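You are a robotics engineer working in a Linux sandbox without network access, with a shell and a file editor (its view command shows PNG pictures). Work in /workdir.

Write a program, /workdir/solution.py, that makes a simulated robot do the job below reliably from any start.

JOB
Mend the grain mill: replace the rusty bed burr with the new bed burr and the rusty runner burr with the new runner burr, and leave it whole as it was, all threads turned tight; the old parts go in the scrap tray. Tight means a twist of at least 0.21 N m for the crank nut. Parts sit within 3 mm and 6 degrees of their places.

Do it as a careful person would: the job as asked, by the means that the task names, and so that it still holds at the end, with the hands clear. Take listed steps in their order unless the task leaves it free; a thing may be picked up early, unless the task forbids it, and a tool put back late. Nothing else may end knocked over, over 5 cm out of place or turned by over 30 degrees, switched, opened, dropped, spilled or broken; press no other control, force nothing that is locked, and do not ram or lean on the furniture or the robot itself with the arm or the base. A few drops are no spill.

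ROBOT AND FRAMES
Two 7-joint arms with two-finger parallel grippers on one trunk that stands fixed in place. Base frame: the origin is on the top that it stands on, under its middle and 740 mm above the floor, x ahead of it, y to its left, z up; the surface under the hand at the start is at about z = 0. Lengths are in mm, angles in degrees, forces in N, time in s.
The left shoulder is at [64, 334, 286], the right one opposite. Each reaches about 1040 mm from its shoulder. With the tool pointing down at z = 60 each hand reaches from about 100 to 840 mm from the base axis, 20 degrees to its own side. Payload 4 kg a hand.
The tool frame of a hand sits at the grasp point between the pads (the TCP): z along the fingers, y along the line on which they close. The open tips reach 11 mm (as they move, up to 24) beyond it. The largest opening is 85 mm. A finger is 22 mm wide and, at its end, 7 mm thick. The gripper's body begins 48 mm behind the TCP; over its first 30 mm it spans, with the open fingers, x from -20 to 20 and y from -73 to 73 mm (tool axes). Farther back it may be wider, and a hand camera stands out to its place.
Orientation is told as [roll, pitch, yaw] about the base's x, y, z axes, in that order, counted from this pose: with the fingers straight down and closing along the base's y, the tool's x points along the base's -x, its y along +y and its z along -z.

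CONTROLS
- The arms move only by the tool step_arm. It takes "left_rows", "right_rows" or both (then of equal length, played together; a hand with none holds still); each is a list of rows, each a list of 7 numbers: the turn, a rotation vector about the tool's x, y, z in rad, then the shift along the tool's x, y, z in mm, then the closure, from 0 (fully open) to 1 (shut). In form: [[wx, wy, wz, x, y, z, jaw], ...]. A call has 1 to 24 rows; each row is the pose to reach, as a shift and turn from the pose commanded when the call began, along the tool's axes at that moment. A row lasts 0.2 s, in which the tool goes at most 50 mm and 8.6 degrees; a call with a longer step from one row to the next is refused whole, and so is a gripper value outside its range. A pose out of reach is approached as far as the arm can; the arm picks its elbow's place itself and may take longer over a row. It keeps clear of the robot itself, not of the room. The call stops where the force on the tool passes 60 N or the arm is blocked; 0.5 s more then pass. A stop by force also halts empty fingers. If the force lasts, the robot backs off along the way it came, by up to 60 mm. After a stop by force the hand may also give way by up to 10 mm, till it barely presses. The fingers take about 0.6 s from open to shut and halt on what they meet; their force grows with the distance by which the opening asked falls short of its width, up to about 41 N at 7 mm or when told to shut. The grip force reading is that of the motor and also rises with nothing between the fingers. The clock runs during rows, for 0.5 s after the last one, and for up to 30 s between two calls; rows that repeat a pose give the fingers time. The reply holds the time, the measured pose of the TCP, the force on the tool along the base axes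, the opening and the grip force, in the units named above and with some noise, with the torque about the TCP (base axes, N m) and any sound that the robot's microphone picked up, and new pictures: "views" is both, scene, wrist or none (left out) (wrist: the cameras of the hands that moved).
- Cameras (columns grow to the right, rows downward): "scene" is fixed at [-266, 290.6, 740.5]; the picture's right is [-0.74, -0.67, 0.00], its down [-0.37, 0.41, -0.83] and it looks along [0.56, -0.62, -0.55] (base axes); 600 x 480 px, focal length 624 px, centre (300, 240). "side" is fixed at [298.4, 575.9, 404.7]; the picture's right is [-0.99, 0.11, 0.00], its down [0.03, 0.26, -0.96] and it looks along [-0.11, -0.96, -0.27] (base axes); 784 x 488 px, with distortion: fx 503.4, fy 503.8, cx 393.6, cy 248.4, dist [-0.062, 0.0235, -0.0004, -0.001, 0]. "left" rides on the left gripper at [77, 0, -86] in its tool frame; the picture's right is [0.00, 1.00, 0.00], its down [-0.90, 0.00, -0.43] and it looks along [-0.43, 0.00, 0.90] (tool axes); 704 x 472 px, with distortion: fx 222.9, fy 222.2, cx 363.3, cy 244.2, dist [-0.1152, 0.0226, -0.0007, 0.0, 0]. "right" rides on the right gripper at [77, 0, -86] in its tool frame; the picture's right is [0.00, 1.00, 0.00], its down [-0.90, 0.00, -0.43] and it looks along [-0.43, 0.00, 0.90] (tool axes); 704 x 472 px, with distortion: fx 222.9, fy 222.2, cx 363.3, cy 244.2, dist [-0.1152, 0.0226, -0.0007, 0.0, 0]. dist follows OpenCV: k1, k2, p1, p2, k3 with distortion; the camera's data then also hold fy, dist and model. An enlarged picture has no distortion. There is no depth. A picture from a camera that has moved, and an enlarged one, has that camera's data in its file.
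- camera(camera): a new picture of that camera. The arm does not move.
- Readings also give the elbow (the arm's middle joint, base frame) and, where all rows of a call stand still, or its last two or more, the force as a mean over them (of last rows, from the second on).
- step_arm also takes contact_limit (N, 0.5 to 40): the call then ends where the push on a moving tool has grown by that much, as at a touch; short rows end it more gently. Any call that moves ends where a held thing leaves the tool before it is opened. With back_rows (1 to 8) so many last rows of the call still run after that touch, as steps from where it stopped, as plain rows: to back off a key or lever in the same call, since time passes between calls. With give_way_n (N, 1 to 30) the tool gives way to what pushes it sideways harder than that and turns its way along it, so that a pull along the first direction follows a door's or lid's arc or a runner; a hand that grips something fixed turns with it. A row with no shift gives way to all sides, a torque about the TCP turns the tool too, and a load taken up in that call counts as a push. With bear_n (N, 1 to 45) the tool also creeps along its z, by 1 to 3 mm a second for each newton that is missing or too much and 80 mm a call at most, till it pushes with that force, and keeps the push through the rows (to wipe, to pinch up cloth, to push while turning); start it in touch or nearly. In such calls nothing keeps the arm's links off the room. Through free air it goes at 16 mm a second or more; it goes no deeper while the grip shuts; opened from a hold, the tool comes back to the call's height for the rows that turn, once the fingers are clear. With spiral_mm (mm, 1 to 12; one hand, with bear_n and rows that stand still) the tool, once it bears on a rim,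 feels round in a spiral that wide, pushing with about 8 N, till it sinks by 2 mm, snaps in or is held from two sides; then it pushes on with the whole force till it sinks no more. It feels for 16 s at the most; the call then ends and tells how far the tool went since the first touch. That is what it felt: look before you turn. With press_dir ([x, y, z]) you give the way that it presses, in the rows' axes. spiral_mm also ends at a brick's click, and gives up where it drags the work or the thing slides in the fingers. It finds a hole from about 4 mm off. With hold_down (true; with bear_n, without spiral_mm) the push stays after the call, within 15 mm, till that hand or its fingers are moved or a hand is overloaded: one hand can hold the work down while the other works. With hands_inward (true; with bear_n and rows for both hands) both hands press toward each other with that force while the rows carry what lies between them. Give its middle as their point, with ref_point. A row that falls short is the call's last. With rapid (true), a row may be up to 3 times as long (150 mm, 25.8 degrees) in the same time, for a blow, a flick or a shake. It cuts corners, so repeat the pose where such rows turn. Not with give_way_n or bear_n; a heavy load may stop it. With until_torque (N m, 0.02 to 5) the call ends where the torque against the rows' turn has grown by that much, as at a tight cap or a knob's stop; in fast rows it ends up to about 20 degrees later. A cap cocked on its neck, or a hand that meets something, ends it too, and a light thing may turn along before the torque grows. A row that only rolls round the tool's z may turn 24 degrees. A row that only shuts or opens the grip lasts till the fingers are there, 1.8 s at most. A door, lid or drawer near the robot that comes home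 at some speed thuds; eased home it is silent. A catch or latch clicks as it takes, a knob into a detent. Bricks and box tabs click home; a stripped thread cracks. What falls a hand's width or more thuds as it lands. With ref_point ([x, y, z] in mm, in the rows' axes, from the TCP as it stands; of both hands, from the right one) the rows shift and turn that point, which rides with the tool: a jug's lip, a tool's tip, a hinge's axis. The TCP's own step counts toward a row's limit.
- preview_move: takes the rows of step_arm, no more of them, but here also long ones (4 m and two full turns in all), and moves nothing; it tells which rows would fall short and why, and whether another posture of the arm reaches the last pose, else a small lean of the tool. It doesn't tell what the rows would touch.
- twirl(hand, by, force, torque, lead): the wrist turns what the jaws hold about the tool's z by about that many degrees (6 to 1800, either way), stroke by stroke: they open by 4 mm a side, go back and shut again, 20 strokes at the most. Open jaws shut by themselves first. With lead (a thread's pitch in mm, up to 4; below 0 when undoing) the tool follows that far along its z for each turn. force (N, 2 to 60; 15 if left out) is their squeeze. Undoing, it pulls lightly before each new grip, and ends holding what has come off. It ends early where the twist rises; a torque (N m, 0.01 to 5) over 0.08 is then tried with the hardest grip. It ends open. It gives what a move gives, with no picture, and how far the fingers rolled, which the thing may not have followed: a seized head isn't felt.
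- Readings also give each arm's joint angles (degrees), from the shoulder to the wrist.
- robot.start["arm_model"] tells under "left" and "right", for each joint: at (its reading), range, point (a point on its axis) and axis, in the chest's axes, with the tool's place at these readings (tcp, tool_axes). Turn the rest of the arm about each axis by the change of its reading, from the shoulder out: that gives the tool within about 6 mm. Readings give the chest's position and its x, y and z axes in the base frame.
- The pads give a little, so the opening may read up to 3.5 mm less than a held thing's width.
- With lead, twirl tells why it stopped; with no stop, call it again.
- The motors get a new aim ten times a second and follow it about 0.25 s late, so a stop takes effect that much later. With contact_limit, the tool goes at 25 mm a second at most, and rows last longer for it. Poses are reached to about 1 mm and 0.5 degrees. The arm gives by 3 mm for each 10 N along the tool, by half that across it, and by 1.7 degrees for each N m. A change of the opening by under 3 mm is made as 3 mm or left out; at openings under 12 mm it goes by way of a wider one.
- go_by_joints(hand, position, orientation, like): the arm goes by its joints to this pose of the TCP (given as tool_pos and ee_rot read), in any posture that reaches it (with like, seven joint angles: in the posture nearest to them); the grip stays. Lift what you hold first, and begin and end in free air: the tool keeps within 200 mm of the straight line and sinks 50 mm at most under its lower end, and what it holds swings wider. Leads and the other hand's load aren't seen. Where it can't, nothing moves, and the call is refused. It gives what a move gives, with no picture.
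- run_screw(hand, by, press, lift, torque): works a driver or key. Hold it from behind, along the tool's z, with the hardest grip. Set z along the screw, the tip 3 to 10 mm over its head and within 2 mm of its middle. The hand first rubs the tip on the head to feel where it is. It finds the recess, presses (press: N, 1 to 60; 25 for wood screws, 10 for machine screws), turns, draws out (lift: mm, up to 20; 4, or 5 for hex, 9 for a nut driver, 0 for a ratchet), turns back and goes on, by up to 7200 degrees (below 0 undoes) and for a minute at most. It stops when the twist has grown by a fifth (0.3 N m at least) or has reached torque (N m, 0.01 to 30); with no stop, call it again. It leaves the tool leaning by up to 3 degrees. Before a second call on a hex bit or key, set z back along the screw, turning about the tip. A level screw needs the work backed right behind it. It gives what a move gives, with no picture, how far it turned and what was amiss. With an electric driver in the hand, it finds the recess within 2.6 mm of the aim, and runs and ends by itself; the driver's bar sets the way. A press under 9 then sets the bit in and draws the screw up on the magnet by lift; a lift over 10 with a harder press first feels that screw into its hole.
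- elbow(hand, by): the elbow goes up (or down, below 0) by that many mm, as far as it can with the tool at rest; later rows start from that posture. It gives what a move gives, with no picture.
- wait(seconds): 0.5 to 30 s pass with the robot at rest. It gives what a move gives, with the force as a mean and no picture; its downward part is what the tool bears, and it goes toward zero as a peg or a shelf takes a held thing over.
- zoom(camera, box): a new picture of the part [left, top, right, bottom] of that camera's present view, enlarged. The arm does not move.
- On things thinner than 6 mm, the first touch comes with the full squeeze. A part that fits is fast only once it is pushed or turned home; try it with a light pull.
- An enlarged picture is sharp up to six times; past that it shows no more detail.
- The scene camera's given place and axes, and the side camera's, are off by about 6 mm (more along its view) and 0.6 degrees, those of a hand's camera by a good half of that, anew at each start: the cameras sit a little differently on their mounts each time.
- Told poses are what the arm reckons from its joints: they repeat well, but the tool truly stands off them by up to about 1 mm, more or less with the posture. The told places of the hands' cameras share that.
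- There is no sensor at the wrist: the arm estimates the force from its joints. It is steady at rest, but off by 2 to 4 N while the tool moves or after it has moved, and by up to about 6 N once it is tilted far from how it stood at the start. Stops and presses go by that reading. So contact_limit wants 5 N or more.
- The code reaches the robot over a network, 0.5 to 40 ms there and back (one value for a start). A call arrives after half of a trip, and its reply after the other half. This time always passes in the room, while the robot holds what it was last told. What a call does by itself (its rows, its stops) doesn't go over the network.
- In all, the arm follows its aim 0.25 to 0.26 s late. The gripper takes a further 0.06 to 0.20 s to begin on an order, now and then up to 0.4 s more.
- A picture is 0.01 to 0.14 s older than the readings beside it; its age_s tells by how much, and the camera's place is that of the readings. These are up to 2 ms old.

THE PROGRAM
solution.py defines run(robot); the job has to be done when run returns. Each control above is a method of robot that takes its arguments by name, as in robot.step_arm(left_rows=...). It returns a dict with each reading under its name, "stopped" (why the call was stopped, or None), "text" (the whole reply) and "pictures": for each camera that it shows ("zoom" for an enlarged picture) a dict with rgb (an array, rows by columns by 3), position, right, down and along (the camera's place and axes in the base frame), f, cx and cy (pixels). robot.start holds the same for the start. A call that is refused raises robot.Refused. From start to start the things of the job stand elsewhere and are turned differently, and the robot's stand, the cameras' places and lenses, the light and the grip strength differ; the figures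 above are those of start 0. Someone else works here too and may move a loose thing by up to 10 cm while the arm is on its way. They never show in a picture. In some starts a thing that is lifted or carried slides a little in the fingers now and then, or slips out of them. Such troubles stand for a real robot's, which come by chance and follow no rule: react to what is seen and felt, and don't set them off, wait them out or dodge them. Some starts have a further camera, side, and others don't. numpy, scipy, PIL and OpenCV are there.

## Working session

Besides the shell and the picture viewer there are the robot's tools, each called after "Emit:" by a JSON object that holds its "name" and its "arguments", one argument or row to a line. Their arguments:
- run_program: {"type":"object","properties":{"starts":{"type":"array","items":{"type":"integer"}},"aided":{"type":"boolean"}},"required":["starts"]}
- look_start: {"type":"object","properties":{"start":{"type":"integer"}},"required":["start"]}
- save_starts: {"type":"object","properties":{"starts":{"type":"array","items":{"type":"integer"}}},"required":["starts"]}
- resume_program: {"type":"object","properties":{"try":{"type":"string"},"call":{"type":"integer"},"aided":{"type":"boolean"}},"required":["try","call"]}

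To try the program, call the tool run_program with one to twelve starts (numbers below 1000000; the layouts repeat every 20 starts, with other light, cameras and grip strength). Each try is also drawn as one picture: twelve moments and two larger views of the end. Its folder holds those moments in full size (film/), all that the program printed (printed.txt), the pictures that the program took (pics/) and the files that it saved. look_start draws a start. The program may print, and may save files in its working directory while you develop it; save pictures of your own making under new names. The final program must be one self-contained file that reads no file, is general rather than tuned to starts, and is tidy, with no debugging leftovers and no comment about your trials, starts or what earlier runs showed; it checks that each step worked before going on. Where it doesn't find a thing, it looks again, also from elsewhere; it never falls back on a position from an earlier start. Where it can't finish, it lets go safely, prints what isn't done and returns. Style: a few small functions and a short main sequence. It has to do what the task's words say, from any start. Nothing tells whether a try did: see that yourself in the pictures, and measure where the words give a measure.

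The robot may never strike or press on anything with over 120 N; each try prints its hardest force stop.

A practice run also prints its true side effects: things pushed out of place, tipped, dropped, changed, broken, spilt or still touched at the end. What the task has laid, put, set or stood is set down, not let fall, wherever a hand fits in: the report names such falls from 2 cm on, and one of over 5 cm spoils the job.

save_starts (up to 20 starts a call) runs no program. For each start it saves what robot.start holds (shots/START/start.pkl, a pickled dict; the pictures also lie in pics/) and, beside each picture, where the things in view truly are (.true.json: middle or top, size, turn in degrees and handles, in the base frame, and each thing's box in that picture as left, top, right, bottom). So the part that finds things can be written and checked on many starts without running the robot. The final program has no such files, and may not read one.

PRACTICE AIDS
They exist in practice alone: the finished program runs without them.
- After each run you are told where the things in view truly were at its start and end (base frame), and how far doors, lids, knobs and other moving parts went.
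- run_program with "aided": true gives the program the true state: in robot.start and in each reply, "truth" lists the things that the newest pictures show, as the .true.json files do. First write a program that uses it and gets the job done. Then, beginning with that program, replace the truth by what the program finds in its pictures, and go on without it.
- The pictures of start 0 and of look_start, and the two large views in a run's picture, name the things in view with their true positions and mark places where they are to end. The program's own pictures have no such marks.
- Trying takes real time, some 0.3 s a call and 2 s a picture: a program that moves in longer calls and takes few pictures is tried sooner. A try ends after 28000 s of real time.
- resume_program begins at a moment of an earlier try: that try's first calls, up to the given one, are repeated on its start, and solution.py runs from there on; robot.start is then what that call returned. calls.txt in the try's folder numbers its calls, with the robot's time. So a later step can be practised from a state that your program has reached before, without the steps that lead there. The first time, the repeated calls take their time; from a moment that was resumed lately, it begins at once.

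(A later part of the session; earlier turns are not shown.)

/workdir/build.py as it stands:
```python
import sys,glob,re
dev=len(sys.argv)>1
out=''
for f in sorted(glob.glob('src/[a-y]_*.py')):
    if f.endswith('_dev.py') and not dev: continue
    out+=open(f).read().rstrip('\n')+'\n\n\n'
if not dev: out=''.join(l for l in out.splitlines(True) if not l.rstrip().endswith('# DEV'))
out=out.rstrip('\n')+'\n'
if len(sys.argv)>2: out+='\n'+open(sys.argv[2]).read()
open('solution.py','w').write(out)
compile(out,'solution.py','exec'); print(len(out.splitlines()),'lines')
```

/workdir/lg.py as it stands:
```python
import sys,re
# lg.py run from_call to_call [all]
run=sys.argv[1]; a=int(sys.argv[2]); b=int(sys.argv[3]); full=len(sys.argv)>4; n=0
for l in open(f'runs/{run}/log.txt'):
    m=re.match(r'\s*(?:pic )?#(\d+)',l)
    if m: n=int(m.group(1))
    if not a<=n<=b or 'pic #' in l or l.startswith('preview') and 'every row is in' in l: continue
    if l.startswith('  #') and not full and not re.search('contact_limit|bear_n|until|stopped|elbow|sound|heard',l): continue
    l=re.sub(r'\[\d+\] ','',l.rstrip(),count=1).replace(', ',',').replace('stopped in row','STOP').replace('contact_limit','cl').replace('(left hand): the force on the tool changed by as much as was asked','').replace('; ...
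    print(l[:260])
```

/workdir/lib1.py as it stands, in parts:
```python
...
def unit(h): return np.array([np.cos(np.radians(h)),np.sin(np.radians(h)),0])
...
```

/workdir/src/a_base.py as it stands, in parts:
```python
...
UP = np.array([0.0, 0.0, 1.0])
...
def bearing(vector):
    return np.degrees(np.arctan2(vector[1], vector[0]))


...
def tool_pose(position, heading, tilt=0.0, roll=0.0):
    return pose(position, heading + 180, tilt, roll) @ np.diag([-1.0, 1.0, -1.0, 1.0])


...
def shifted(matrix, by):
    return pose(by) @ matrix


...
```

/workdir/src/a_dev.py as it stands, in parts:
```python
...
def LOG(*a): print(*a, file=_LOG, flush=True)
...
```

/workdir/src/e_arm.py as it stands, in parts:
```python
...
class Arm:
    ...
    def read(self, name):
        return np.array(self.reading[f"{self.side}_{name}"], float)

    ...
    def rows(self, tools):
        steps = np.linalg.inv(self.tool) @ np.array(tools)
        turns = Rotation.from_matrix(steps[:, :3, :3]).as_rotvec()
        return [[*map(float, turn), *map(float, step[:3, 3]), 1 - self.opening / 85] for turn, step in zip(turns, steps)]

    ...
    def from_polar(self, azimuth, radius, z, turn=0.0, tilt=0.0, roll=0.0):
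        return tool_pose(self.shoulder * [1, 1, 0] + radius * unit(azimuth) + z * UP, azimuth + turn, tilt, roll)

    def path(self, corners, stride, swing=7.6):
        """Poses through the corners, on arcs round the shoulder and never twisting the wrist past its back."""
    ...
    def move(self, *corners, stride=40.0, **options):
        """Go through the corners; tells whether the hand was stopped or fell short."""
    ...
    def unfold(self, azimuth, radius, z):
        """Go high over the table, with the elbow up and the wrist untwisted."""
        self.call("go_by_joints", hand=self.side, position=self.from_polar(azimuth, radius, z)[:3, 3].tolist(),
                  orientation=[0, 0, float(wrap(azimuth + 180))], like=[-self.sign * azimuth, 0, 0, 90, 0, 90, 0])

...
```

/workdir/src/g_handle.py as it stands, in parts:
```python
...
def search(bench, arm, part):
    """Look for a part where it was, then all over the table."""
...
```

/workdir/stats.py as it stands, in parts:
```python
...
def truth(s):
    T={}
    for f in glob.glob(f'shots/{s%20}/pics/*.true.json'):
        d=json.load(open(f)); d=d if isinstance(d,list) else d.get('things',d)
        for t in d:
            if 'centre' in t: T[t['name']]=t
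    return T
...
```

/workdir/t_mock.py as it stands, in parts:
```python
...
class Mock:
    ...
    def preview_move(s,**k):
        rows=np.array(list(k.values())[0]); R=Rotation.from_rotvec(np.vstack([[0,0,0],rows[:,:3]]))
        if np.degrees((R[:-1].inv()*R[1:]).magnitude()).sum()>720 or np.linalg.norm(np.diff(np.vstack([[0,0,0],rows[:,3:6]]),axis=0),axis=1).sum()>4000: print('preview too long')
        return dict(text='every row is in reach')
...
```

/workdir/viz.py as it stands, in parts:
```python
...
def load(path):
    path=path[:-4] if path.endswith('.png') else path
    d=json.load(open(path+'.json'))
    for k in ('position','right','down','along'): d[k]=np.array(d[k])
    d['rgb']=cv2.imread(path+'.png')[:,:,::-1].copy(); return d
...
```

View /workdir/runs/008_start10/film.png

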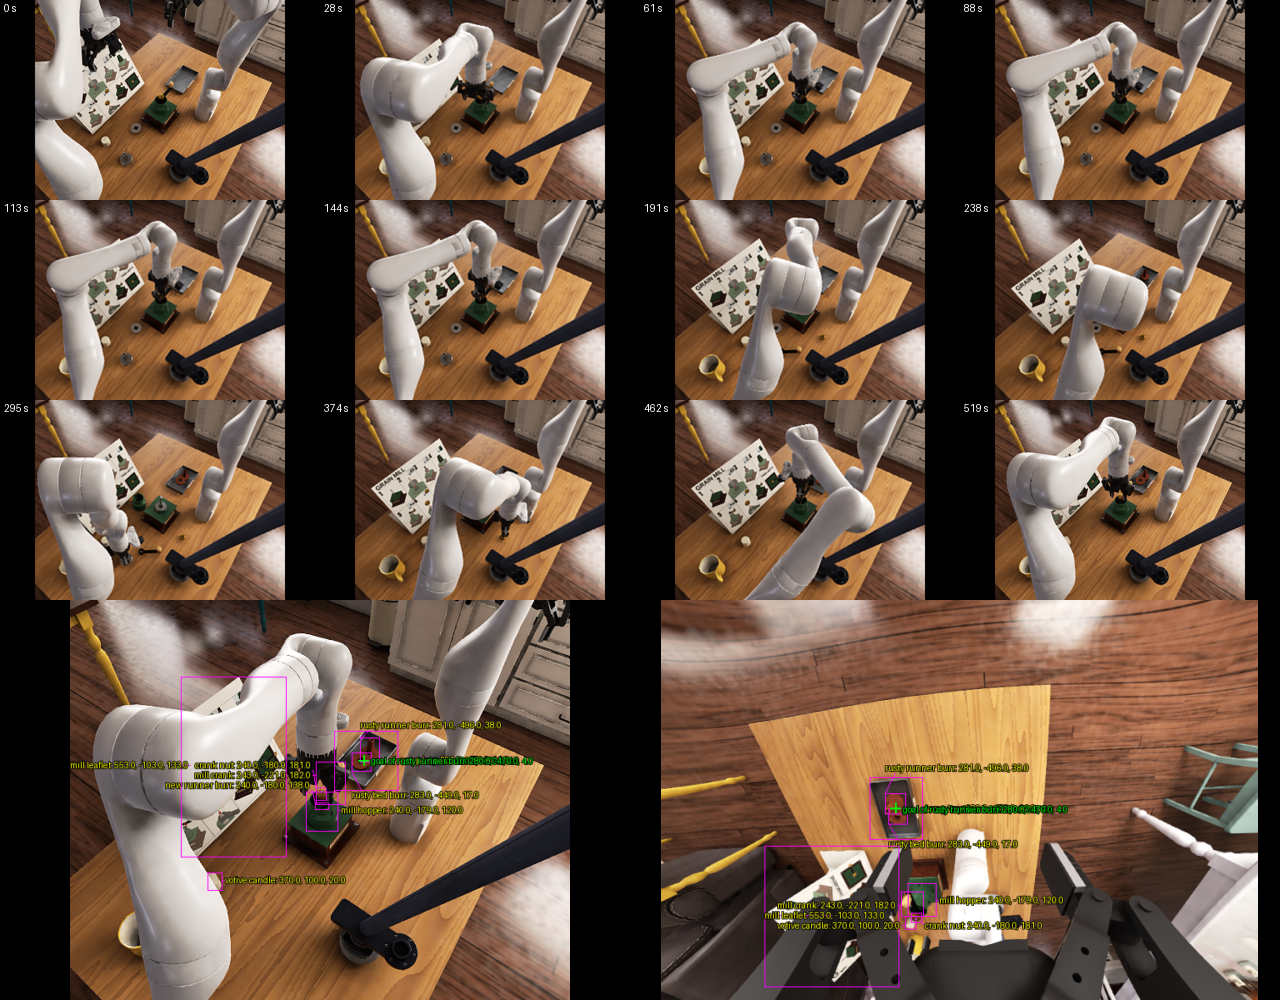

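```bash
cd /workdir; python3 lg.py 008_start15 320 400 all | cut -c1-200 | head -60; echo ------; python3 lg.py 008_start12 105 140 all | cut -c1-330 | head -50
```

```text
  #320 t489.5 l 7  p [241.0,-128.6,202.3] r [-0.4,-0.5,45.9] F [-1.1,6.0,1.1] Tz 0.11 w 28.1 gf 36.3 q [35,44,-62,84,41,75,32]
rise 1.52
sight crank nut 0.54 (239.3 -129.7 174.0 y-89.5 l0.0) TRUE (240.0 -130.0 175.5 y-60 l0)
  #322 t491.6 l 2  p [241.0,-128.6,202.3] r [-0.4,-0.5,45.6] F [-1.2,0.6,0.8] Tz 0.14 w 39.3 gf 0.1 q [35,44,-62,84,41,75,32]
  #323 t494.2 l 7  p [238.1,-130.6,202.9] r [0.1,0.2,-147.7] F [0.4,-1.5,-1.0] Tz 0.32 w 39.3 gf 0.0 q [104,40,62,87,-36,74,-70]
  #324 t495.5 l 2  p [238.9,-130.7,202.9] r [0.1,0.2,-147.6] F [1.2,-2.5,-0.4] Tz 0.35 w 28.7 gf 38.2 q [103,40,61,87,-36,74,-70]
  #325 t498.0 l 7 until_torque=0.35 p [240.7,-129.0,202.1] r [-0.4,-0.4,45.8] F [0.4,2.8,-0.4] Tz 0.26 w 28.7 gf 37.5 q [35,44,-63,84,41,75,32]
rise 0.94
sight crank nut 0.54 (238.9 -130.1 174.0 y-89.5 l0.0) TRUE (240.0 -130.0 174.5 y133 l0)
  #327 t499.7 l 2  p [240.8,-129.0,202.2] r [-0.4,-0.3,45.9] F [-0.5,-2.1,-2.4] Tz 0.38 w 38.9 gf 0.1 q [35,44,-62,84,41,75,32]
  #328 t502.2 l 7  p [237.2,-130.6,203.1] r [0.2,-0.1,-148.3] F [-0.1,-0.7,-0.6] Tz 0.15 w 38.9 gf 0.1 q [104,40,62,87,-36,74,-69]
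  #329 t502.9 l 1  p [240.2,-130.0,201.7] r [0.0,0.5,-148.9] F [-0.9,0.9,-0.9] Tz 0.16 w 38.9 gf 0.1 q [103,40,61,87,-36,74,-68]
  #330 t503.6 l 1  p [238.0,-130.1,203.1] r [-0.4,-0.2,-149.0] F [0.2,-0.3,-2.6] Tz 0.16 w 38.9 gf 0.1 q [103,40,61,87,-36,74,-68]
  #331 t504.9 l 2  p [238.5,-130.9,203.4] r [-0.2,-0.2,-149.0] F [0.9,-3.2,-1.6] Tz 0.16 w 28.4 gf 37.1 q [103,40,61,87,-36,74,-68]
  #332 t507.9 l 7 until_torque=0.35 p [241.4,-128.5,202.5] r [-0.1,-0.2,46.4] F [0.9,3.9,0.9] Tz 0.21 w 28.1 gf 36.8 q [34,45,-63,84,41,75,32]
rise 0.37
sight crank nut 0.51 (238.5 -130.6 174.0 y-89.5 l0.0) TRUE (240.0 -130.0 174.5 y-30 l0)
  #334 t509.6 l 2  p [241.5,-128.7,202.5] r [-0.2,-0.2,46.4] F [-1.5,0.0,0.7] Tz 0.26 w 39.3 gf 0.0 q [34,45,-63,84,40,75,32]
  #335 t512.2 l 7  p [237.4,-130.4,201.9] r [0.1,-0.4,-148.4] F [-1.2,-0.1,0.2] Tz 0.34 w 39.3 gf 0.0 q [103,40,61,87,-37,74,-68]
  #336 t512.9 l 1  p [239.7,-129.6,201.7] r [-0.1,0.2,-149.0] F [-1.1,-0.5,-0.7] Tz 0.23 w 39.3 gf 0.2 q [103,40,61,87,-36,74,-68]
  #337 t513.6 l 1  p [238.5,-130.9,201.5] r [-0.1,0.1,-148.4] F [-1.1,-0.6,-0.6] Tz 0.36 w 39.3 gf 0.0 q [103,40,61,87,-36,74,-69]
  #338 t514.7 l 2  p [238.5,-130.9,201.5] r [-0.1,0.1,-148.4] F [-1.4,-0.4,-0.5] Tz 0.34 w 28.7 gf 37.7 q [103,40,61,87,-36,74,-69]
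  #339 t517.1 l 7 until_torque=0.35 p [239.7,-130.9,201.9] r [0.0,-0.2,73.8] F [-2.5,-1.7,-0.1] Tz 0.11 w 28.4 gf 36.5 q [43,37,-42,84,26,68,16] STOP 7 (left hand): the torque grew by the amount asked
rise 0.00
sight crank nut 0.49 (238.4 -130.5 174.0 y-89.5 l0.0) TRUE (240.0 -130.0 173.5 y-146 l0)
  #341 t518.0 l 1  p [239.7,-130.7,201.9] r [0.0,-0.2,70.4] F [-3.8,-1.1,-0.1] Tz 0.62 w 28.7 gf 37.4 q [43,37,-43,84,26,68,18]
  #342 t518.7 l 1  p [239.6,-130.7,201.9] r [0.0,-0.2,66.4] F [-2.1,-1.1,1.3] Tz 0.46 w 28.7 gf 37.6 q [42,37,-44,84,27,69,22]
  #343 t519.4 l 1  p [239.5,-130.6,201.9] r [-0.1,-0.2,62.1] F [-1.3,-0.1,0.6] Tz 0.31 w 28.7 gf 38.4 q [42,38,-45,84,28,69,26]
  #344 t520.1 l 1  p [239.4,-130.7,201.9] r [-0.1,-0.1,58.0] F [-0.3,0.4,-1.4] Tz 0.52 w 28.7 gf 37.1 q [41,38,-46,84,28,69,29]
  #345 t520.8 l 1  p [239.3,-130.7,201.9] r [-0.1,-0.1,54.1] F [-0.9,-0.2,-2.9] Tz 0.26 w 28.4 gf 36.1 q [41,38,-47,84,29,69,32]
  #346 t521.5 l 1  p [239.3,-130.6,201.9] r [-0.1,0.0,50.2] F [-2.6,-2.4,-3.0] Tz 0.24 w 28.1 gf 35.2 q [40,38,-48,84,30,69,36]
  #347 t522.2 l 1  p [239.7,-130.1,201.8] r [-0.1,0.0,46.6] F [-1.0,0.9,-2.6] Tz 0.55 w 28.1 gf 35.0 q [40,39,-49,84,30,70,39]
  #348 t523.0 l 1  p [239.8,-129.9,201.8] r [0.0,-0.3,42.7] F [-0.8,0.0,-0.6] Tz 0.73 w 28.4 gf 36.3 q [40,39,-50,84,31,70,42]
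  #349 t524.3 l 2  p [239.8,-129.8,201.7] r [0.0,-0.3,41.9] F [0.1,-0.7,-0.5] Tz 0.18 w 45.5 gf 0.1 q [40,39,-50,84,31,70,43]
torques [(0.62),(0.46),(0.31),(0.52),(0.26),(0.24),(0.55),(0.73)] 0.18
  #350 t525.6 l 4  p [239.6,-130.3,262.2] r [-0.1,-0.3,41.9] F [-1.4,-0.4,0.4] Tz 0.26 w 45.5 gf 0.1 q [40,36,-51,77,28,79,46]
travel room 20 via []
  #351 t528.1 l 10  p [224.7,-93.0,249.2] r [0.0,-0.2,111.4] F [-0.2,0.0,0.0] Tz 0.3 w 45.5 gf 0.1 q [44,27,-36,87,16,70,-15]
EXTRA #353 [('mill leaflet',[481.0,-212.0,133.0],-86.0,0),('rusty runner burr',[275.0,-447.0,38.0],-124.0,0),('rusty bed burr',[281.0,-398.0,17.0],-121.0,14),('new bed burr',[240.0,-130.0,98.0],1.0,0)
------
  #107 t201.4 l 1  p [168.5,-254.1,215.4] r [0.1,0.5,147.5] F [0.7,0.4,-2.1] Tz 0.0 w 56.9 gf 37.3 q [88,43,18,60,-12,77,-39]  left hand out of reach,approached as far as the arm can: row 1 (row 1: the arm would meet the other arm; short by 18.0 mm and 2.0 deg
```

```bash
cd /workdir; grep -n "LOST" runs/008_start7/log.txt; n=$(grep -n "LOST" runs/008_start7/log.txt | head -1 | cut -d: -f1); sed -n "$((n-22)),$((n+25))p" runs/008_start7/log.txt | cut -c1-420; cat runs/008_start7/printed.txt; tail -5 runs/008_start7/calls.txt | cut -c1-300
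```

```text
377:LOST the crank slipped out of the fingers
short 1.2
sight hopper 0.49 (240.2 -131.8 82.2 y-99.1 l0.2) TRUE (240.0 -130.0 81.5 y-103 l0)
      pic #251 mount [-1.41, -2.69, -1.26]
  #252 [2002] t441.1 l step_ 2  p [239.8, -130.0, 160.0] r [0.5, 0.2, 111.0] F [1.7, 0.4, -0.3] Tz -0.01 w 72.8 gf 0.0 q [69, 32, 2, 89, -2, 57, 2]  
  #253 [2008] t442.4 l step_ 4  p [239.1, -128.2, 225.8] r [0.5, 0.3, 111.0] F [2.3, -0.1, -0.5] Tz -0.05 w 72.8 gf 0.0 q [69, 28, 2, 84, -1, 67, 2]  
sight hopper 0.49 (239.4 -130.7 81.0 y-89.0 l0.0) TRUE (240.0 -130.0 81.5 y-103 l0)
      pic #254 mount [-1.42, -2.69, -1.26]
===== mount crank after call 254 t 442.4
plan crank left take 26.1 leave 29.7 [-62. 300.  26. -67.   0.   0.] [-69. 495. 188. -13.   0.   0.]
preview 5 every row is in reach
travel room 19 via [246, 156]
  #256 [2022] t445.8 l step_ 13  p [201.6, 66.2, 106.4] r [0.2, 0.0, 51.1] F [1.6, 1.7, 0.6] Tz 0.0 w 46.0 gf 0.1 q [54, 19, -8, 129, 5, 31, 62]  
sight crank 0.55 (202.2 65.6 0.0 y-139.6 l0.0) TRUE (202.4 67.4 0.0 y-140 l0)
      pic #257 mount [-3.03, -0.12, -1.28]
  #258 [2031] t447.6 l step_ 1  p [202.3, 65.5, 106.1] r [0.1, 0.1, 50.6] F [1.6, 1.2, 0.3] Tz -0.03 w 46.0 gf 0.0 q [54, 19, -8, 129, 5, 31, 62]  
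  #259 [2044] t451.6 l step_ 17 contact_limit=8 p [203.2, 65.6, 25.7] r [0.1, -0.4, 50.1] F [0.9, 0.9, 0.2] Tz -0.01 w 46.0 gf 0.0 q [58, 32, -3, 133, 9, 14, 58]  
  #260 [2047] t452.3 l step_ 1  p [201.4, 66.0, 26.7] r [-0.4, 0.1, 50.7] F [0.8, 0.5, -0.2] Tz -0.06 w 46.0 gf 0.2 q [58, 32, -3, 134, 9, 13, 58]  
  #261 [2050] t453.1 l step_ 1  p [202.3, 65.1, 25.8] r [0.1, 0.1, 50.7] F [0.5, 0.8, 0.6] Tz -0.03 w 46.0 gf 0.1 q [58, 32, -4, 133, 9, 14, 58]  
  #262 [2057] t454.4 l step_ 2  p [202.4, 65.1, 25.7] r [0.1, 0.1, 50.2] F [0.3, 0.6, 0.7] Tz -0.02 w 30.0 gf 37.4 q [57, 32, -4, 133, 9, 14, 58]  
  #263 [2063] t455.4 l step_ 2  p [202.0, 65.0, 55.9] r [0.1, 0.0, 50.2] F [-0.4, -0.1, -1.9] Tz 0.01 w 30.0 gf 38.2 q [56, 27, -6, 132, 8, 20, 59]  
travel room 18 via [146, 315]
  #264 [2075] t457.5 l step_ 15  p [226.2, -29.7, 241.8] r [0.4, 0.0, 77.7] F [0.4, -1.1, -0.2] Tz -0.02 w 19.9 gf 0.1 q [60, 16, -6, 100, 1, 64, 35] stopped in row 9 (left hand): the held thing left the tool; the commanded pose is now the  
LOST the crank slipped out of the fingers
  #265 [2079] t458.9 l step_ 2  p [226.2, -29.7, 241.7] r [0.4, 0.0, 77.6] F [0.5, -1.2, 0.4] Tz -0.02 w 46.0 gf 0.1 q [60, 16, -6, 100, 1, 64, 35]  
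EXTRA #267 [('mill leaflet', [564.0, -152.0, 133.0], -90.0, 0), ('crank nut', [81.0, -140.0, 8.0], 143.0, 0), ('rusty runner burr', [280.0, -446.0, 38.0], -124.0, 0), ('rusty bed burr', [280.0, -392.0, 16.0], -121.0, 13), ('new bed burr', [240.0, -130.0, 98.0], -91.0, 0), ('new runner burr', [239.0, -130.0, 138.0], 178.0, 0), ('mill hopper', [240.0, -130.0, 120.0], -103.0, 0), ('mill crank', [125.0, 71.0, 20.0], 85.0
travel room 20 via []
  #268 [2087] t460.5 l step_ 5  p [224.8, -93.8, 250.3] r [-0.1, 0.0, 111.6] F [0.4, -0.2, 1.4] Tz 0.13 w 46.0 gf 0.0 q [68, 22, 0, 88, 0, 68, 0]  
EXTRA #270 [('mill leaflet', [564.0, -152.0, 133.0], -90.0, 0), ('crank nut', [81.0, -140.0, 8.0], 143.0, 0), ('rusty runner burr', [280.0, -446.0, 38.0], -124.0, 0), ('rusty bed burr', [280.0, -392.0, 16.0], -121.0, 13), ('new bed burr', [240.0, -130.0, 98.0], -91.0, 0), ('new runner burr', [239.0, -130.0, 138.0], 178.0, 0), ('mill hopper', [240.0, -130.0, 120.0], -103.0, 0), ('mill crank', [125.0, 71.0, 20.0], 85.0
sight crank 0.24 (239.5 -131.3 162.0 y-92.3 l0.0) TRUE (121.4 30.2 0.0 y85 l0)
      pic #271 mount [-1.38, -2.69, -1.29]
search crank 0.98 (125.0 25.0 0.0 y90.0 l0.0)
sight crank 0.42 (121.3 29.2 0.0 y84.4 l0.0) TRUE (121.4 30.2 0.0 y85 l0)
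      pic #273 mount [-1.38, -2.69, -1.29]
travel room 20 via []
  #274 [2123] t469.1 l step_ 22  p [316.2, 511.9, 433.3] r [-0.1, -0.2, -144.5] F [0.6, 0.0, 0.1] Tz 0.08 w 46.0 gf 0.0 q [4, 0, 39, 84, 0, 96, 0]  
  #275 [2126] t470.2 l step_ 2  p [273.3, 541.9, 450.1] r [0.1, -0.1, -135.4] F [1.3, -0.6, -0.3] Tz 0.0 w 46.0 gf 0.0 q [0, -3, 43, 82, 2, 99, -1]  
EXTRA #277 [('mill leaflet', [564.0, -152.0, 133.0], -90.0, 0), ('crank nut', [81.0, -140.0, 8.0], 143.0, 0), ('rusty runner burr', [280.0, -446.0, 38.0], -124.0, 0), ('rusty bed burr', [280.0, -392.0, 16.0], -121.0, 13), ('new bed burr', [240.0, -130.0, 98.0], -91.0, 0), ('new runner burr', [239.0, -130.0, 138.0], 178.0, 0), ('mill hopper', [240.0, -130.0, 120.0], -103.0, 0), ('mill crank', [125.0, 71.0, 20.0], 85.0
the crank slipped out of the fingers
the crank is out of reach; not done: mount crank, mount crank nut
t 470.2
273 463.0 s zoom
274 469.1 s step_arm
275 470.2 s step_arm
276 470.4 s camera
277 470.5 s camera
```

```bash
cd /workdir; tail -12 runs/008_start12/log.txt | cut -c1-520; cat runs/008_start12/printed.txt; echo; grep -n -i "left the tool\|slid\|thud" runs/00[2-7]_*/log.txt runs/00[2-7]_*/printed.txt 2>/dev/null | cut -c1-330 | head -20; ls runs/006_start7 runs/007_start0
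```

```text
      pic #97 mount [-1.13, 3.9, 1.16]
  #98 [798] t189.8 l step_ 1  p [288.9, -129.2, 228.0] r [0.3, 0.0, 120.0] F [0.3, -0.2, 0.0] Tz 0.04 w 72.7 gf 0.0 q [71, 31, 13, 79, -7, 70, 2]  
  #99 [810] t193.3 l step_ 14 contact_limit=8 p [288.6, -130.6, 159.2] r [-0.2, -0.1, 120.5] F [0.3, 0.0, 0.3] Tz 0.16 w 72.7 gf 0.0 q [71, 35, 13, 85, -8, 60, 3]  
  #100 [813] t194.1 l step_ 1  p [288.9, -129.0, 158.9] r [-0.2, -0.1, 120.5] F [1.0, -0.3, 0.6] Tz 0.19 w 72.7 gf 0.1 q [71, 35, 13, 85, -8, 59, 3]  
  #101 [816] t194.8 l step_ 1  p [288.6, -129.8, 159.6] r [0.2, 0.6, 120.5] F [-0.4, 0.1, 0.5] Tz 0.05 w 72.7 gf 0.1 q [71, 35, 13, 86, -9, 58, 3]  
  #102 [822] t196.1 l step_ 2  p [288.7, -129.7, 159.3] r [0.2, 0.5, 120.5] F [1.5, 0.8, 0.1] Tz 0.04 w 56.9 gf 37.3 q [71, 35, 13, 86, -9, 59, 3]  
  #103 [831] t197.9 l step_ 6  p [288.8, -129.5, 277.5] r [0.2, 0.6, 120.5] F [0.3, -0.8, -1.9] Tz -0.11 w 56.9 gf 37.6 q [71, 28, 13, 73, -6, 77, 1]  
travel room 6 via [298]
  #104 [846] t200.3 l step_ 8  p [168.6, -254.3, 214.9] r [0.2, 0.5, 147.6] F [0.6, 0.4, -2.0] Tz 0.0 w 56.9 gf 37.8 q [88, 43, 18, 60, -12, 77, -39]  left hand out of reach, approached as far as the arm can: row 8 (row 8: the arm would meet the other arm; short by 18.0 mm and 2.0 degrees)
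EXTRA #106 [('rusty runner burr', [289.0, -130.0, 138.0], -90.0, 0), ('mill leaflet', [557.0, -136.0, 133.0], -82.0, 0), ('new bed burr', [154.0, 90.0, 6.0], 110.0, 0), ('new runner burr', [373.0, 27.0, 34.0], 127.0, 0), ('crank nut', [109.0, -140.0, 8.0], -169.0, 0), ('mill crank', [289.0, 130.0, 20.0], 41.0, 0), ('mill hopper', [169.0, -255.0, 175.0], -63.0, 0), ('rusty bed burr', [290.0, -130.0, 98.0], -90.0, 0)]
travel room 6 via []
  #107 [855] t201.4 l step_ 1  p [168.5, -254.1, 215.4] r [0.1, 0.5, 147.5] F [0.7, 0.4, -2.1] Tz 0.0 w 56.9 gf 37.3 q [88, 43, 18, 60, -12, 77, -39]  left hand out of reach, approached as far as the arm can: row 1 (row 1: the arm would meet the other arm; short by 18.0 mm and 2.0 degrees)
the left arm was held up on its way; not done: take_off hopper, scrap rusty runner burr, scrap rusty bed burr, mount new bed burr, mount new runner burr, mount hopper, mount crank, mount crank nut
the left arm was held up on its way
t 201.4

runs/006_start13/printed.txt:54:l up [538] t 135.8 p [189.5, -116.0, 205.9] r [0.2, -0.2, -89.6] F [0.5, 0.2, -0.3] T [0.0, 0.05, -0.13] w 0.0 gf 26.3 q [115, 41, 72, 93, -40, 75, -126] stopped in row 3 (left hand): the held thing left the tool; the commanded pose is now the measured one
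runs/006_start7/printed.txt:66:l up [622] t 162.5 p [240.1, -130.1, 271.5] r [-0.2, 0.5, 111.5] F [0.9, -0.9, 0.8] T [0.2, 0.27, 0.1] w 0.0 gf 29.8 q [89, 28, 34, 79, -15, 76, 13] stopped in row 7 (left hand): the held thing left the tool; the commanded pose is now the measured one
runs/006_start7:
calls.txt
film.png
printed.txt
solution.py

runs/007_start0:
calls.txt
film.png
printed.txt
solution.py
```

```bash
cd /workdir; python3 - <<'E'
from stats import truth
import numpy as np,pickle
for s in range(20):
    T=truth(s); M=np.array(T['mill hopper']['centre'][:2]); tr=M+[40,-290]
    st=pickle.load(open(f'shots/{s}/start.pkl','rb'))
    sh=np.array(st['arm_model']['right']['point'][0])+st['chest position']
    print(s,M,'tray',tr,'d col mill %.0f tray %.0f'%(np.linalg.norm(M-sh[:2]),np.linalg.norm(tr-sh[:2])),[(n[4:7],T[n]['centre'][:2]) for n in T if 'new' in n],np.round(sh),st['chest position'],'side' in st['pictures'])
print(st['arm_model']['left'])
print(T['mill hopper'],T['mill crank'])
E
cat stats.py viz.py | head -60
```

```text
0 [ 190. -180.] tray [ 230. -470.] d col mill 198 tray 220 [('bed', [305.0, -182.0]), ('run', [311.0, -84.0])] [  60. -330.  157.] [0.1, 0.0, 285.7] True
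1 [ 290. -130.] tray [ 330. -420.] d col mill 305 tray 285 [('bed', [157.0, 74.0]), ('run', [339.0, 32.0])] [  60. -330.  157.] [-0.1, -0.2, 285.7] True
2 [ 240. -180.] tray [ 280. -470.] d col mill 235 tray 261 [('bed', [104.0, -111.0]), ('run', [355.0, -53.0])] [  60. -330.  158.] [-0.1, -0.2, 285.9] True
3 [340.  70.] tray [ 380. -220.] d col mill 488 tray 338 [('bed', [152.0, 208.0]), ('run', [320.0, 261.0])] [  60. -330.  158.] [0.0, -0.1, 286.0] True
4 [ 190. -130.] tray [ 230. -420.] d col mill 239 tray 192 [('bed', [9.0, -130.0]), ('run', [237.0, 37.0])] [  60. -330.  158.] [0.0, 0.0, 285.9] True
5 [ 190. -180.] tray [ 230. -470.] d col mill 198 tray 220 [('bed', [214.0, -25.0]), ('run', [33.0, -121.0])] [  60. -330.  157.] [0.2, -0.1, 285.7] True
6 [140. -80.] tray [ 180. -370.] d col mill 262 tray 126 [('bed', [43.0, -205.0]), ('run', [234.0, -192.0])] [  60. -330.  158.] [-0.0, 0.0, 286.0] True
7 [ 240. -130.] tray [ 280. -420.] d col mill 269 tray 238 [('bed', [209.0, 154.0]), ('run', [363.0, -14.0])] [  60. -330.  158.] [-0.1, 0.1, 285.9] True
8 [140. -30.] tray [ 180. -320.] d col mill 310 tray 120 [('bed', [69.0, 142.0]), ('run', [262.0, 114.0])] [  60. -330.  158.] [0.0, 0.1, 285.8] True
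9 [240. -80.] tray [ 280. -370.] d col mill 308 tray 224 [('bed', [156.0, 249.0]), ('run', [292.0, 77.0])] [  60. -330.  158.] [-0.2, -0.1, 285.8] True
10 [ 240. -180.] tray [ 280. -470.] d col mill 234 tray 261 [('bed', [301.0, -46.0]), ('run', [237.0, 106.0])] [  60. -330.  157.] [-0.1, -0.1, 285.6] True
11 [340.  70.] tray [ 380. -220.] d col mill 488 tray 338 [('bed', [163.0, 293.0]), ('run', [409.0, 211.0])] [  60. -330.  158.] [0.0, -0.0, 285.8] True
12 [ 290. -130.] tray [ 330. -420.] d col mill 305 tray 285 [('bed', [154.0, 90.0]), ('run', [373.0, 27.0])] [  60. -330.  157.] [-0.0, 0.1, 285.5] True
13 [190. -80.] tray [ 230. -370.] d col mill 282 tray 175 [('bed', [106.0, 87.0]), ('run', [274.0, 69.0])] [  60. -330.  157.] [0.0, 0.0, 285.7] True
14 [240. -30.] tray [ 280. -320.] d col mill 350 tray 220 [('bed', [249.0, 198.0]), ('run', [369.0, 132.0])] [  60. -330.  158.] [-0.0, -0.1, 285.8] True
15 [ 240. -130.] tray [ 280. -420.] d col mill 269 tray 238 [('bed', [238.0, 116.0]), ('run', [157.0, 26.0])] [  60. -330.  157.] [0.1, -0.1, 285.6] True
16 [340.  70.] tray [ 380. -220.] d col mill 488 tray 338 [('bed', [180.0, 225.0]), ('run', [441.0, 264.0]), ('ewa', [470.0, 530.0])] [  60. -330.  158.] [-0.0, 0.0, 285.8] True
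17 [ 240. -130.] tray [ 280. -420.] d col mill 269 tray 238 [('bed', [207.0, 81.0]), ('run', [103.0, -22.0])] [  60. -330.  157.] [0.0, 0.1, 285.7] True
18 [ 290. -130.] tray [ 330. -420.] d col mill 305 tray 285 [('bed', [174.0, 11.0]), ('run', [388.0, 31.0])] [  60. -330.  158.] [0.1, 0.2, 285.9] True
19 [340. -30.] tray [ 380. -320.] d col mill 410 tray 320 [('bed', [282.0, 278.0]), ('run', [215.0, 111.0])] [  60. -330.  158.] [-0.1, 0.1, 285.8] True
{'at': [17.8, 8.51, -21.56, 83.03, 3.23, 89.09, 140.83], 'range': [[-175.0, 175.0], [-126.0, 126.0], [-175.0, 175.0], [2.0, 145.0], [-175.0, 175.0], [-117.0, 117.0], [-175.0, 175.0]], 'point': [[60.0, 330.0, -128.3], [61.6, 335.1, 0.0], [93.3, 331.7, 208.1], [118.9, 317.2, 416.5], [276.4, 180.6, 413.4], [358.4, 113.5, 411.6], [358.4, 113.7, 244.2]], 'axis': [[0.0, 0.0, -1.0], [0.3056, 0.9522, 0.0], [0.141, -0.0453, 0.989], [0.6303, 0.7744, -0.0544], [0.7749, -0.6319, -0.0166], [0.632, 0.775, 0.0019], [0.0006, 0.0019, -1.0]], 'slides': [False, False, False, False, False, False, False], 'tcp': [358.5, 114.0, 102.1], 'tool_axes': [[-1.0, 0.0004, -0.0006], [0.0004, 1.0, 0.0019], [0.0006, 0.0019, -1.0]]}
{'name': 'mill hopper', 'centre': [340.0, -30.0, 120.0], 'size': [78.0, 78.0, 77.0], 'yaw': -90.0, 'tilt': 0, 'foot_top_z': [81.0, 158.0], 'box': [240, 153, 302, 207]} {'name': 'mill crank', 'centre': [340.0, -71.0, 182.0], 'size': [112.0, 30.0, 40.0], 'yaw': -90.0, 'tilt': 0, 'foot_top_z': [162.0, 202.0], 'box': [177, 176, 270, 204]}
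import glob, json, numpy as np, cv2
from viz import *
def truth(s):
    T={}
    for f in glob.glob(f'shots/{s%20}/pics/*.true.json'):
        d=json.load(open(f)); d=d if isinstance(d,list) else d.get('things',d)
        for t in d:
            if 'centre' in t: T[t['name']]=t
    return T
if __name__=='__main__':
    print(open(glob.glob('shots/0/pics/*left.true.json')[0]).read()[:300])
    for s in [0,1,2,3,4,5,6,8,9,14,16,19]:
        T=truth(s); out=[]
        p=load(f'runs/007_start{s}/pics/002_left.png'); im=p['rgb'].astype(np.float32)
        M=np.array(T['mill hopper']['centre'])*[1,1,0]
        def smp(P):
            uv=proj(p,P).round().astype(int); ok=(uv[:,0]>=0)&(uv[:,0]<704)&(uv[:,1]>=0)&(uv[:,1]<472)
            if not ok.any(): return '   none       '
            c=np.median(im[uv[ok,1],uv[ok,0]],0)+4
            return '%3d %5.2f %5.2f'%(c[1],np.log(c[0]/c[1]),np.log(c[2]/c[1]))
        g=np.array([[x,y,0] for x in range(0,400,20) for y in range(-300,300,20)])
        print(s,'wood',smp(g),'|green',smp(circ(M+[0,0,81],50)),'|bed',smp(circ(np.array(T['new bed burr']['centre'])+[0,0,6],22)),'|run',smp(circ(np.array(T['new runner burr']['centre'])-[0,0,22],22)),'|nut',smp(circ(M+[0,0,189],10)),'|tray',smp(circ(M+[40,-290,4],30)),'|cndl',smp(circ(M+[130,280,40],10)))
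import json, cv2, numpy as np
from lib0 import proj
def load(path):
    path=path[:-4] if path.endswith('.png') else path
    d=json.load(open(path+'.json'))
    for k in ('position','right','down','along'): d[k]=np.array(d[k])
    d['rgb']=cv2.imread(path+'.png')[:,:,::-1].copy(); return d
def circ(c,r,n=48):
    a=np.linspace(0,2*np.pi,n); return np.array(c)+np.stack([r*np.cos(a),r*np.sin(a),0*a],1)
def rect(c,a,b,yaw=0):
    t=np.radians(yaw);R=np.array([[np.cos(t),-np.sin(t),0],[np.sin(t),np.cos(t),0],[0,0,1]])
    return np.array(c)+np.array([[a,b,0],[-a,b,0],[-a,-b,0],[a,-b,0],[a,b,0]])@R.T/2
def draw(pic,curves,s=1,col=(0,255,255)):
    im=cv2.resize(pic['rgb'][:,:,::-1],None,fx=s,fy=s,interpolation=cv2.INTER_CUBIC)
    for c in curves:
        uv=(proj(pic,c)+0.5)*s-0.5
        cv2.polylines(im,[np.round(uv*16).astype(np.int32)],False,col,1,cv2.LINE_AA,4)
    return im
```

```bash
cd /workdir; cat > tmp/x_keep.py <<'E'
def run(robot):
    import re, json
    L, R = Arm(robot, "left"), Arm(robot, "right")
    out = []
    def prev(arm, tools):
        first = arm.path([arm.tool, shifted(tools[0], (350 - tools[0][2, 3]) * UP)], 300.0, 60.0)[:4]
        try:
            t = robot.preview_move(**{arm.side + "_rows": arm.rows(first + tools)})["text"]
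        except robot.Refused as e:
            t = "REF " + str(e)
        return len(first), t
    L.unfold(-45, 400, 420)
    for name, parkp in (("P1", (-95, 300, 450)), ("P2", (-100, 620, 420))):
        R.unfold(*parkp)
        LOG("right q", R.read("joint angles"), R.reading["right_elbow"])
        for phi in (-20, 20, 55, 90):
            for z in (25, 110, 220):
                for turn in (-70, 0, 70):
                    for tilt in (0, 27):
                        ds = list(range(240, 40, -10))
                        tools = []
                        for d in ds:
                            p = np.array([60, -330, z]) + d * unit(phi)
                            tools.append(tool_pose(p, bearing(p - L.shoulder) + turn, tilt))
                        n, t = prev(L, tools)
                        out.append(dict(kind=name, phi=phi, z=z, turn=turn, tilt=tilt, n=n, ds=ds, text=t))
    R.unfold(-95, 300, 450)
    for phi in (-90, -60, -30, 0, 45, 90):
        for z in (25, 130):
            for turn in (-70, 0, 70):
                for tilt in (0, 27):
                    ds = list(range(220, 20, -10))
                    tools = []
                    for d in ds:
                        p = np.array([0, 0, z]) + d * unit(phi)
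                        tools.append(tool_pose(p, bearing(p - L.shoulder) + turn, tilt))
                    n, t = prev(L, tools)
                    out.append(dict(kind="mast", phi=phi, z=z, turn=turn, tilt=tilt, n=n, ds=ds, text=t))
    for r in (300, 400, 500, 600):
        for turn in (-120, -90, -45, 0, 45, 90, 120, 170):
            for ds in (list(range(0, 75, 5)), list(range(0, -55, -5))):
                tools = [L.from_polar(-30, r, 30, turn, t) for t in ds]
                n, t = prev(L, tools)
                out.append(dict(kind="tilt", r=r, turn=turn, n=n, ds=ds, text=t))
    json.dump(out, open("keep.json", "w"))
    print(len(out), out[0]["text"][:600])
E
python3 build.py dev tmp/x_keep.py
```

```text
1208 lines
```

Emit:
{"name": "run_program", "arguments": {
  "starts": [6],
  "aided": true
}}

```text
start 6: the program crashed; ended at 16 s after 75 calls; force stops 0; side effects: none; picture: runs/009_start6/film.png
truly, at the start (base frame, mm): new bed burr middle [43.0, -205.0, 6.0], turned -35.0 degrees; new runner burr middle [234.0, -192.0, 34.0], turned -39.0 degrees; mill hopper middle [140.0, -80.0, 120.0], turned -90.0 degrees; mill crank middle [140.0, -121.0, 182.0], turned -90.0 degrees; crank nut middle [140.0, -80.0, 181.0], turned -90.0 degrees; rusty runner burr middle [140.0, -80.0, 138.0], turned -90.0 degrees; scrap tray top [180.0, -370.0, 4.0], turned -90.0 degrees; mill leaflet middle [426.0, -17.0, 133.0], turned -88.0 degrees
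truly, at the end (base frame, mm): new bed burr middle [43.0, -205.0, 6.0], turned -35.0 degrees; new runner burr middle [234.0, -192.0, 34.0], turned -39.0 degrees; mill hopper middle [140.0, -80.0, 120.0], turned -90.0 degrees; mill crank middle [140.0, -121.0, 182.0], turned -90.0 degrees; crank nut middle [140.0, -80.0, 181.0], turned -90.0 degrees; rusty runner burr middle [140.0, -80.0, 138.0], turned -90.0 degrees; scrap tray top [180.0, -370.0, 4.0], turned -90.0 degrees; mill leaflet middle [426.0, -17.0, 133.0], turned -88.0 degrees; votive candle middle [270.0, 200.0, 20.0], turned 101.0 degrees
Traceback (most recent call last):
  File "solution.py", line 1176, in run
    R.unfold(*parkp)
    ~~~~~~~~^^^^^^^^
  File "solution.py", line 496, in unfold
    self.call("go_by_joints", hand=self.side, position=self.from_polar(azimuth, radius, z)[:3, 3].tolist(),
    ~~~~~~~~~^^^^^^^^^^^^^^^^^^^^^^^^^^^^^^^^^^^^^^^^^^^^^^^^^^^^^^^^^^^^^^^^^^^^^^^^^^^^^^^^^^^^^^^^^^^^^^
  File "solution.py", line 421, in call
    self.reading = getattr(self.robot, control)(**arguments)
                   ~~~~~~~~~~~~~~~~~~~~~~~~~~~~^^^^^^^^^^^^^
Refused: it found no way there; nothing moved
```

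```bash
cd /workdir; python3 - <<'E'
s=open('tmp/x_keep.py').read()
s=s.replace("        R.unfold(*parkp)\n","        R.unfold(*parkp) if name == 'P1' else R.move(R.from_polar(*parkp))\n").replace("    R.unfold(-95, 300, 450)\n","    R.move(R.from_polar(-95, 300, 450))\n")
open('tmp/x_keep.py','w').write(s)
E
python3 build.py dev tmp/x_keep.py
```

```text
1208 lines
```

Emit:
{"name": "run_program", "arguments": {
  "starts": [6],
  "aided": true
}}

```text
start 6: the program ran to its end; ended at 25 s after 284 calls; force stops 0; side effects: none; picture: runs/010_start6/film.png
truly, at the start (base frame, mm): new bed burr middle [43.0, -205.0, 6.0], turned -35.0 degrees; new runner burr middle [234.0, -192.0, 34.0], turned -39.0 degrees; mill hopper middle [140.0, -80.0, 120.0], turned -90.0 degrees; mill crank middle [140.0, -121.0, 182.0], turned -90.0 degrees; crank nut middle [140.0, -80.0, 181.0], turned -90.0 degrees; rusty runner burr middle [140.0, -80.0, 138.0], turned -90.0 degrees; scrap tray top [180.0, -370.0, 4.0], turned -90.0 degrees; mill leaflet middle [426.0, -17.0, 133.0], turned -88.0 degrees
truly, at the end (base frame, mm): new bed burr middle [43.0, -205.0, 6.0], turned -35.0 degrees; new runner burr middle [234.0, -192.0, 34.0], turned -39.0 degrees; mill hopper middle [140.0, -80.0, 120.0], turned -90.0 degrees; mill crank middle [140.0, -121.0, 182.0], turned -90.0 degrees; crank nut middle [140.0, -80.0, 181.0], turned -90.0 degrees; rusty runner burr middle [140.0, -80.0, 138.0], turned -90.0 degrees; scrap tray top [180.0, -370.0, 4.0], turned -90.0 degrees; mill leaflet middle [426.0, -17.0, 133.0], turned -88.0 degrees; votive candle middle [270.0, 200.0, 20.0], turned 101.0 degrees
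280 left hand would fall short: row 2, 3, 4, 5, 6, 7, 8, 9, 14, 15, 16, 17, 18, 19, 20, 21, 22 (row 2: joint 6 at its end (1 is at the shoulder); short by 212.0 mm and 41.0 degrees; no clear posture reaches the last pose from here)
```

```bash
cd /workdir; grep "right q" runs/010_start6/log.txt; python3 - <<'E'
import json,re
D=json.load(open('runs/010_start6/keep.json'))
def parse(d):
    t=d['text']
    if 'every row' in t: return 'ok'
    m=re.search(r'short: row ([\d, ]+) \(row \d+: ([^;]*);',t)
    if not m: return t[:40]
    rows=[int(x) for x in m.group(1).split(',')]
    good=[d['ds'][i] for i in range(len(d['ds'])) if i+d['n']+1 not in rows]
    why=m.group(2).replace('the arm would meet ','').replace(' at its end (1 is at the shoulder)','').replace('joint ','j').replace('the other arm','OA')[:8]
    if not good: return 'none/'+why
    return '%d..%d/%s'%(good[0],good[-1],why)
import itertools
for kind in ('P1','P2','mast'):
    print(kind)
    for k,g in itertools.groupby([d for d in D if d['kind']==kind],lambda d:(d['phi'],d['z'])):
        print('  ',k,' | '.join('%-16s'%parse(d) for d in g))
for k,g in itertools.groupby([d for d in D if d['kind']=='tilt'],lambda d:(d['r'],d['turn'])):
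    print('  ',k,' | '.join('%-16s'%parse(d) for d in g))
print(set(re.findall(r'\(row \d+: ([^;]*);',' '.join(d['text'] for d in D))))
E
```

```text
right q [-85.9  -1.6   8.8  81.9   0.3  99.7  -0.5] [54.1, -319.9, 705.9]
right q [-98.5  45.5   8.6  15.3  -7.4 117.9   1.7] [10.1, -627.0, 580.0]
P1
   (-20, 25) 170..140/j6      | 230..100/j4      | 170..130/j6      | 240..150/the robo | 170..120/j6      | none/j4         
   (-20, 110) 150..140/j6      | 230..100/j4      | 150..130/j6      | 240..150/the robo | 150..120/j6      | 230..220/j4     
   (-20, 220) none/j6          | 180..100/j4      | none/j6          | 240..160/OA      | none/j6          | none/j4         
   (20, 25) 240..160/the robo | 240..100/the robo | 240..140/the robo | 240..130/the robo | 240..120/OA      | 240..220/OA     
   (20, 110) 240..160/OA      | 240..100/OA      | 240..140/the robo | 240..130/the robo | 240..110/the robo | 240..190/OA     
   (20, 220) 240..160/OA      | 240..100/OA      | 240..140/OA      | 240..130/OA      | 240..120/OA      | 240..200/OA     
   (55, 25) 240..140/the robo | 240..100/the robo | 240..140/the robo | 240..90/the robo | 240..130/the robo | 240..140/the robo
   (55, 110) 240..140/OA      | 240..100/OA      | 240..140/OA      | 240..100/OA      | 240..130/the robo | 240..140/the robo
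   (55, 220) 240..120/OA      | 240..90/OA       | 240..120/OA      | 240..90/OA       | 240..130/OA      | 240..140/OA     
   (90, 25) 220..130/the robo | 220..110/the robo | 240..150/the robo | 240..90/the robo | 240..120/the robo | none/the robo   
   (90, 110) 240..130/the robo | 240..110/the robo | 240..150/the robo | 240..90/OA       | 240..120/the robo | none/the robo   
   (90, 220) 240..130/OA      | 240..120/OA      | 240..140/OA      | 240..80/OA       | 240..120/OA      | none/the robo   
P2
   (-20, 25) 170..140/j6      | 230..100/j4      | 170..130/j6      | 240..150/the robo | 170..120/j6      | none/j4         
   (-20, 110) 150..140/j6      | 230..100/j4      | 150..130/j6      | 240..150/the robo | 150..120/j6      | 230..220/j4     
   (-20, 220) none/j6          | 180..100/j4      | none/j6          | 240..160/OA      | none/j6          | 180..170/j4     
   (20, 25) 240..160/the robo | 240..100/the robo | 240..140/the robo | 240..130/the robo | 240..110/OA      | 240..210/OA     
   (20, 110) 240..160/OA      | 240..100/OA      | 240..140/the robo | 240..130/the robo | 240..110/OA      | 240..190/OA     
   (20, 220) 240..160/OA      | 240..90/OA       | 240..140/OA      | 240..130/OA      | 240..120/OA      | 240..150/OA     
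   (55, 25) 240..140/the robo | 240..100/the robo | 240..140/the robo | 240..90/the robo | 240..130/the robo | 240..140/the robo
   (55, 110) 240..140/OA      | 240..100/OA      | 240..140/OA      | 240..100/OA      | 240..130/the robo | 240..140/the robo
   (55, 220) 240..120/OA      | 240..90/OA       | 240..120/OA      | 240..90/OA       | 240..130/OA      | 240..140/OA     
   (90, 25) 220..130/the robo | 220..110/the robo | 240..150/the robo | 240..90/the robo | 240..120/the robo | none/the robo   
   (90, 110) 240..130/the robo | 240..110/the robo | 240..150/the robo | 240..90/OA       | 240..120/the robo | none/the robo   
   (90, 220) 240..130/OA      | 240..120/OA      | 240..140/OA      | 240..80/OA       | 240..130/OA      | none/the robo   
mast
   (-90, 25) none/OA          | none/OA          | none/OA          | 220..140/the robo | 180..110/OA      | 220..130/the robo
   (-90, 130) 150..100/OA      | 120..90/OA       | 110..50/OA       | 220..100/the robo | 180..60/OA       | 220..120/the robo
   (-60, 25) 220..110/the robo | 220..110/the robo | 210..80/OA       | 220..100/the robo | 220..90/the robo | 220..140/the robo
   (-60, 130) 220..70/the robo | 220..70/the robo | 210..50/OA       | 220..90/the robo | 220..60/the robo | 220..140/the robo
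   (-30, 25) 220..100/the robo | 220..100/the robo | 220..100/the robo | 220..120/the robo | 220..80/the robo | 220..160/the robo
   (-30, 130) 220..60/the robo | ok               | 220..70/the robo | 220..90/the robo | 220..50/the robo | 220..140/the robo
   (0, 25) 220..90/the robo | 220..70/the robo | 220..110/the robo | none/j4          | 220..80/the robo | 220..150/the robo
   (0, 130) 220..70/the robo | ok               | 220..80/the robo | 220..130/j4      | 220..50/the robo | 220..110/the robo
   (45, 25) 150..90/j4       | 130..80/j4       | 150..90/j4       | none/j4          | 110..110/j4      | none/j4, 7      
   (45, 130) 220..90/the robo | ok               | 220..50/the robo | none/j4          | 220..70/the robo | 220..90/the robo
   (90, 25) none/j4          | none/the robo    | none/j4          | none/the robo    | none/j4          | none/the robo   
   (90, 130) 160..90/j4       | none/the robo    | 160..110/j4      | none/the robo    | 160..90/j4       | 140..70/the robo
   (300, -120) ok               | ok              
   (300, -90) ok               | ok              
   (300, -45) 0..20/j4         | ok              
   (300, 0) 0..10/j4         | ok              
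   (300, 45) 0..20/j4         | ok              
   (300, 90) ok               | ok              
   (300, 120) ok               | ok              
   (300, 170) ok               | 0..-10/j1, 4    
   (400, -120) ok               | ok              
   (400, -90) ok               | ok              
   (400, -45) ok               | ok              
   (400, 0) 0..30/j4         | ok              
   (400, 45) ok               | ok              
   (400, 90) ok               | ok              
   (400, 120) ok               | ok              
   (400, 170) 0..60/j6, 7      | 0..-30/j4       
   (500, -120) ok               | ok              
   (500, -90) ok               | ok              
   (500, -45) ok               | ok              
   (500, 0) ok               | 0..-45/j6       
   (500, 45) ok               | ok              
   (500, 90) ok               | ok              
   (500, 120) ok               | ok              
   (500, 170) 0..45/j6, 7      | ok              
   (600, -120) 0..45/j4, 6      | ok              
   (600, -90) ok               | ok              
   (600, -45) ok               | 0..-35/j4, 6    
   (600, 0) ok               | 0..-25/j4, 6    
   (600, 45) ok               | 0..-35/j4, 6    
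   (600, 90) ok               | ok              
   (600, 120) 0..45/j4, 6      | ok              
   (600, 170) 0..25/j7         | ok              
{'joint 6 at its end (1 is at the shoulder)', 'joint 4, 7 at its end (1 is at the shoulder)', 'the arm would meet the other arm', 'joint 6, 7 at its end (1 is at the shoulder)', "the arm would meet the robot's body", 'joint 4, 6 at its end (1 is at the shoulder)', 'joint 1, 4 at its end (1 is at the shoulder)', 'joint 7 at its end (1 is at the shoulder)', 'joint 4 at its end (1 is at the shoulder)'}
```

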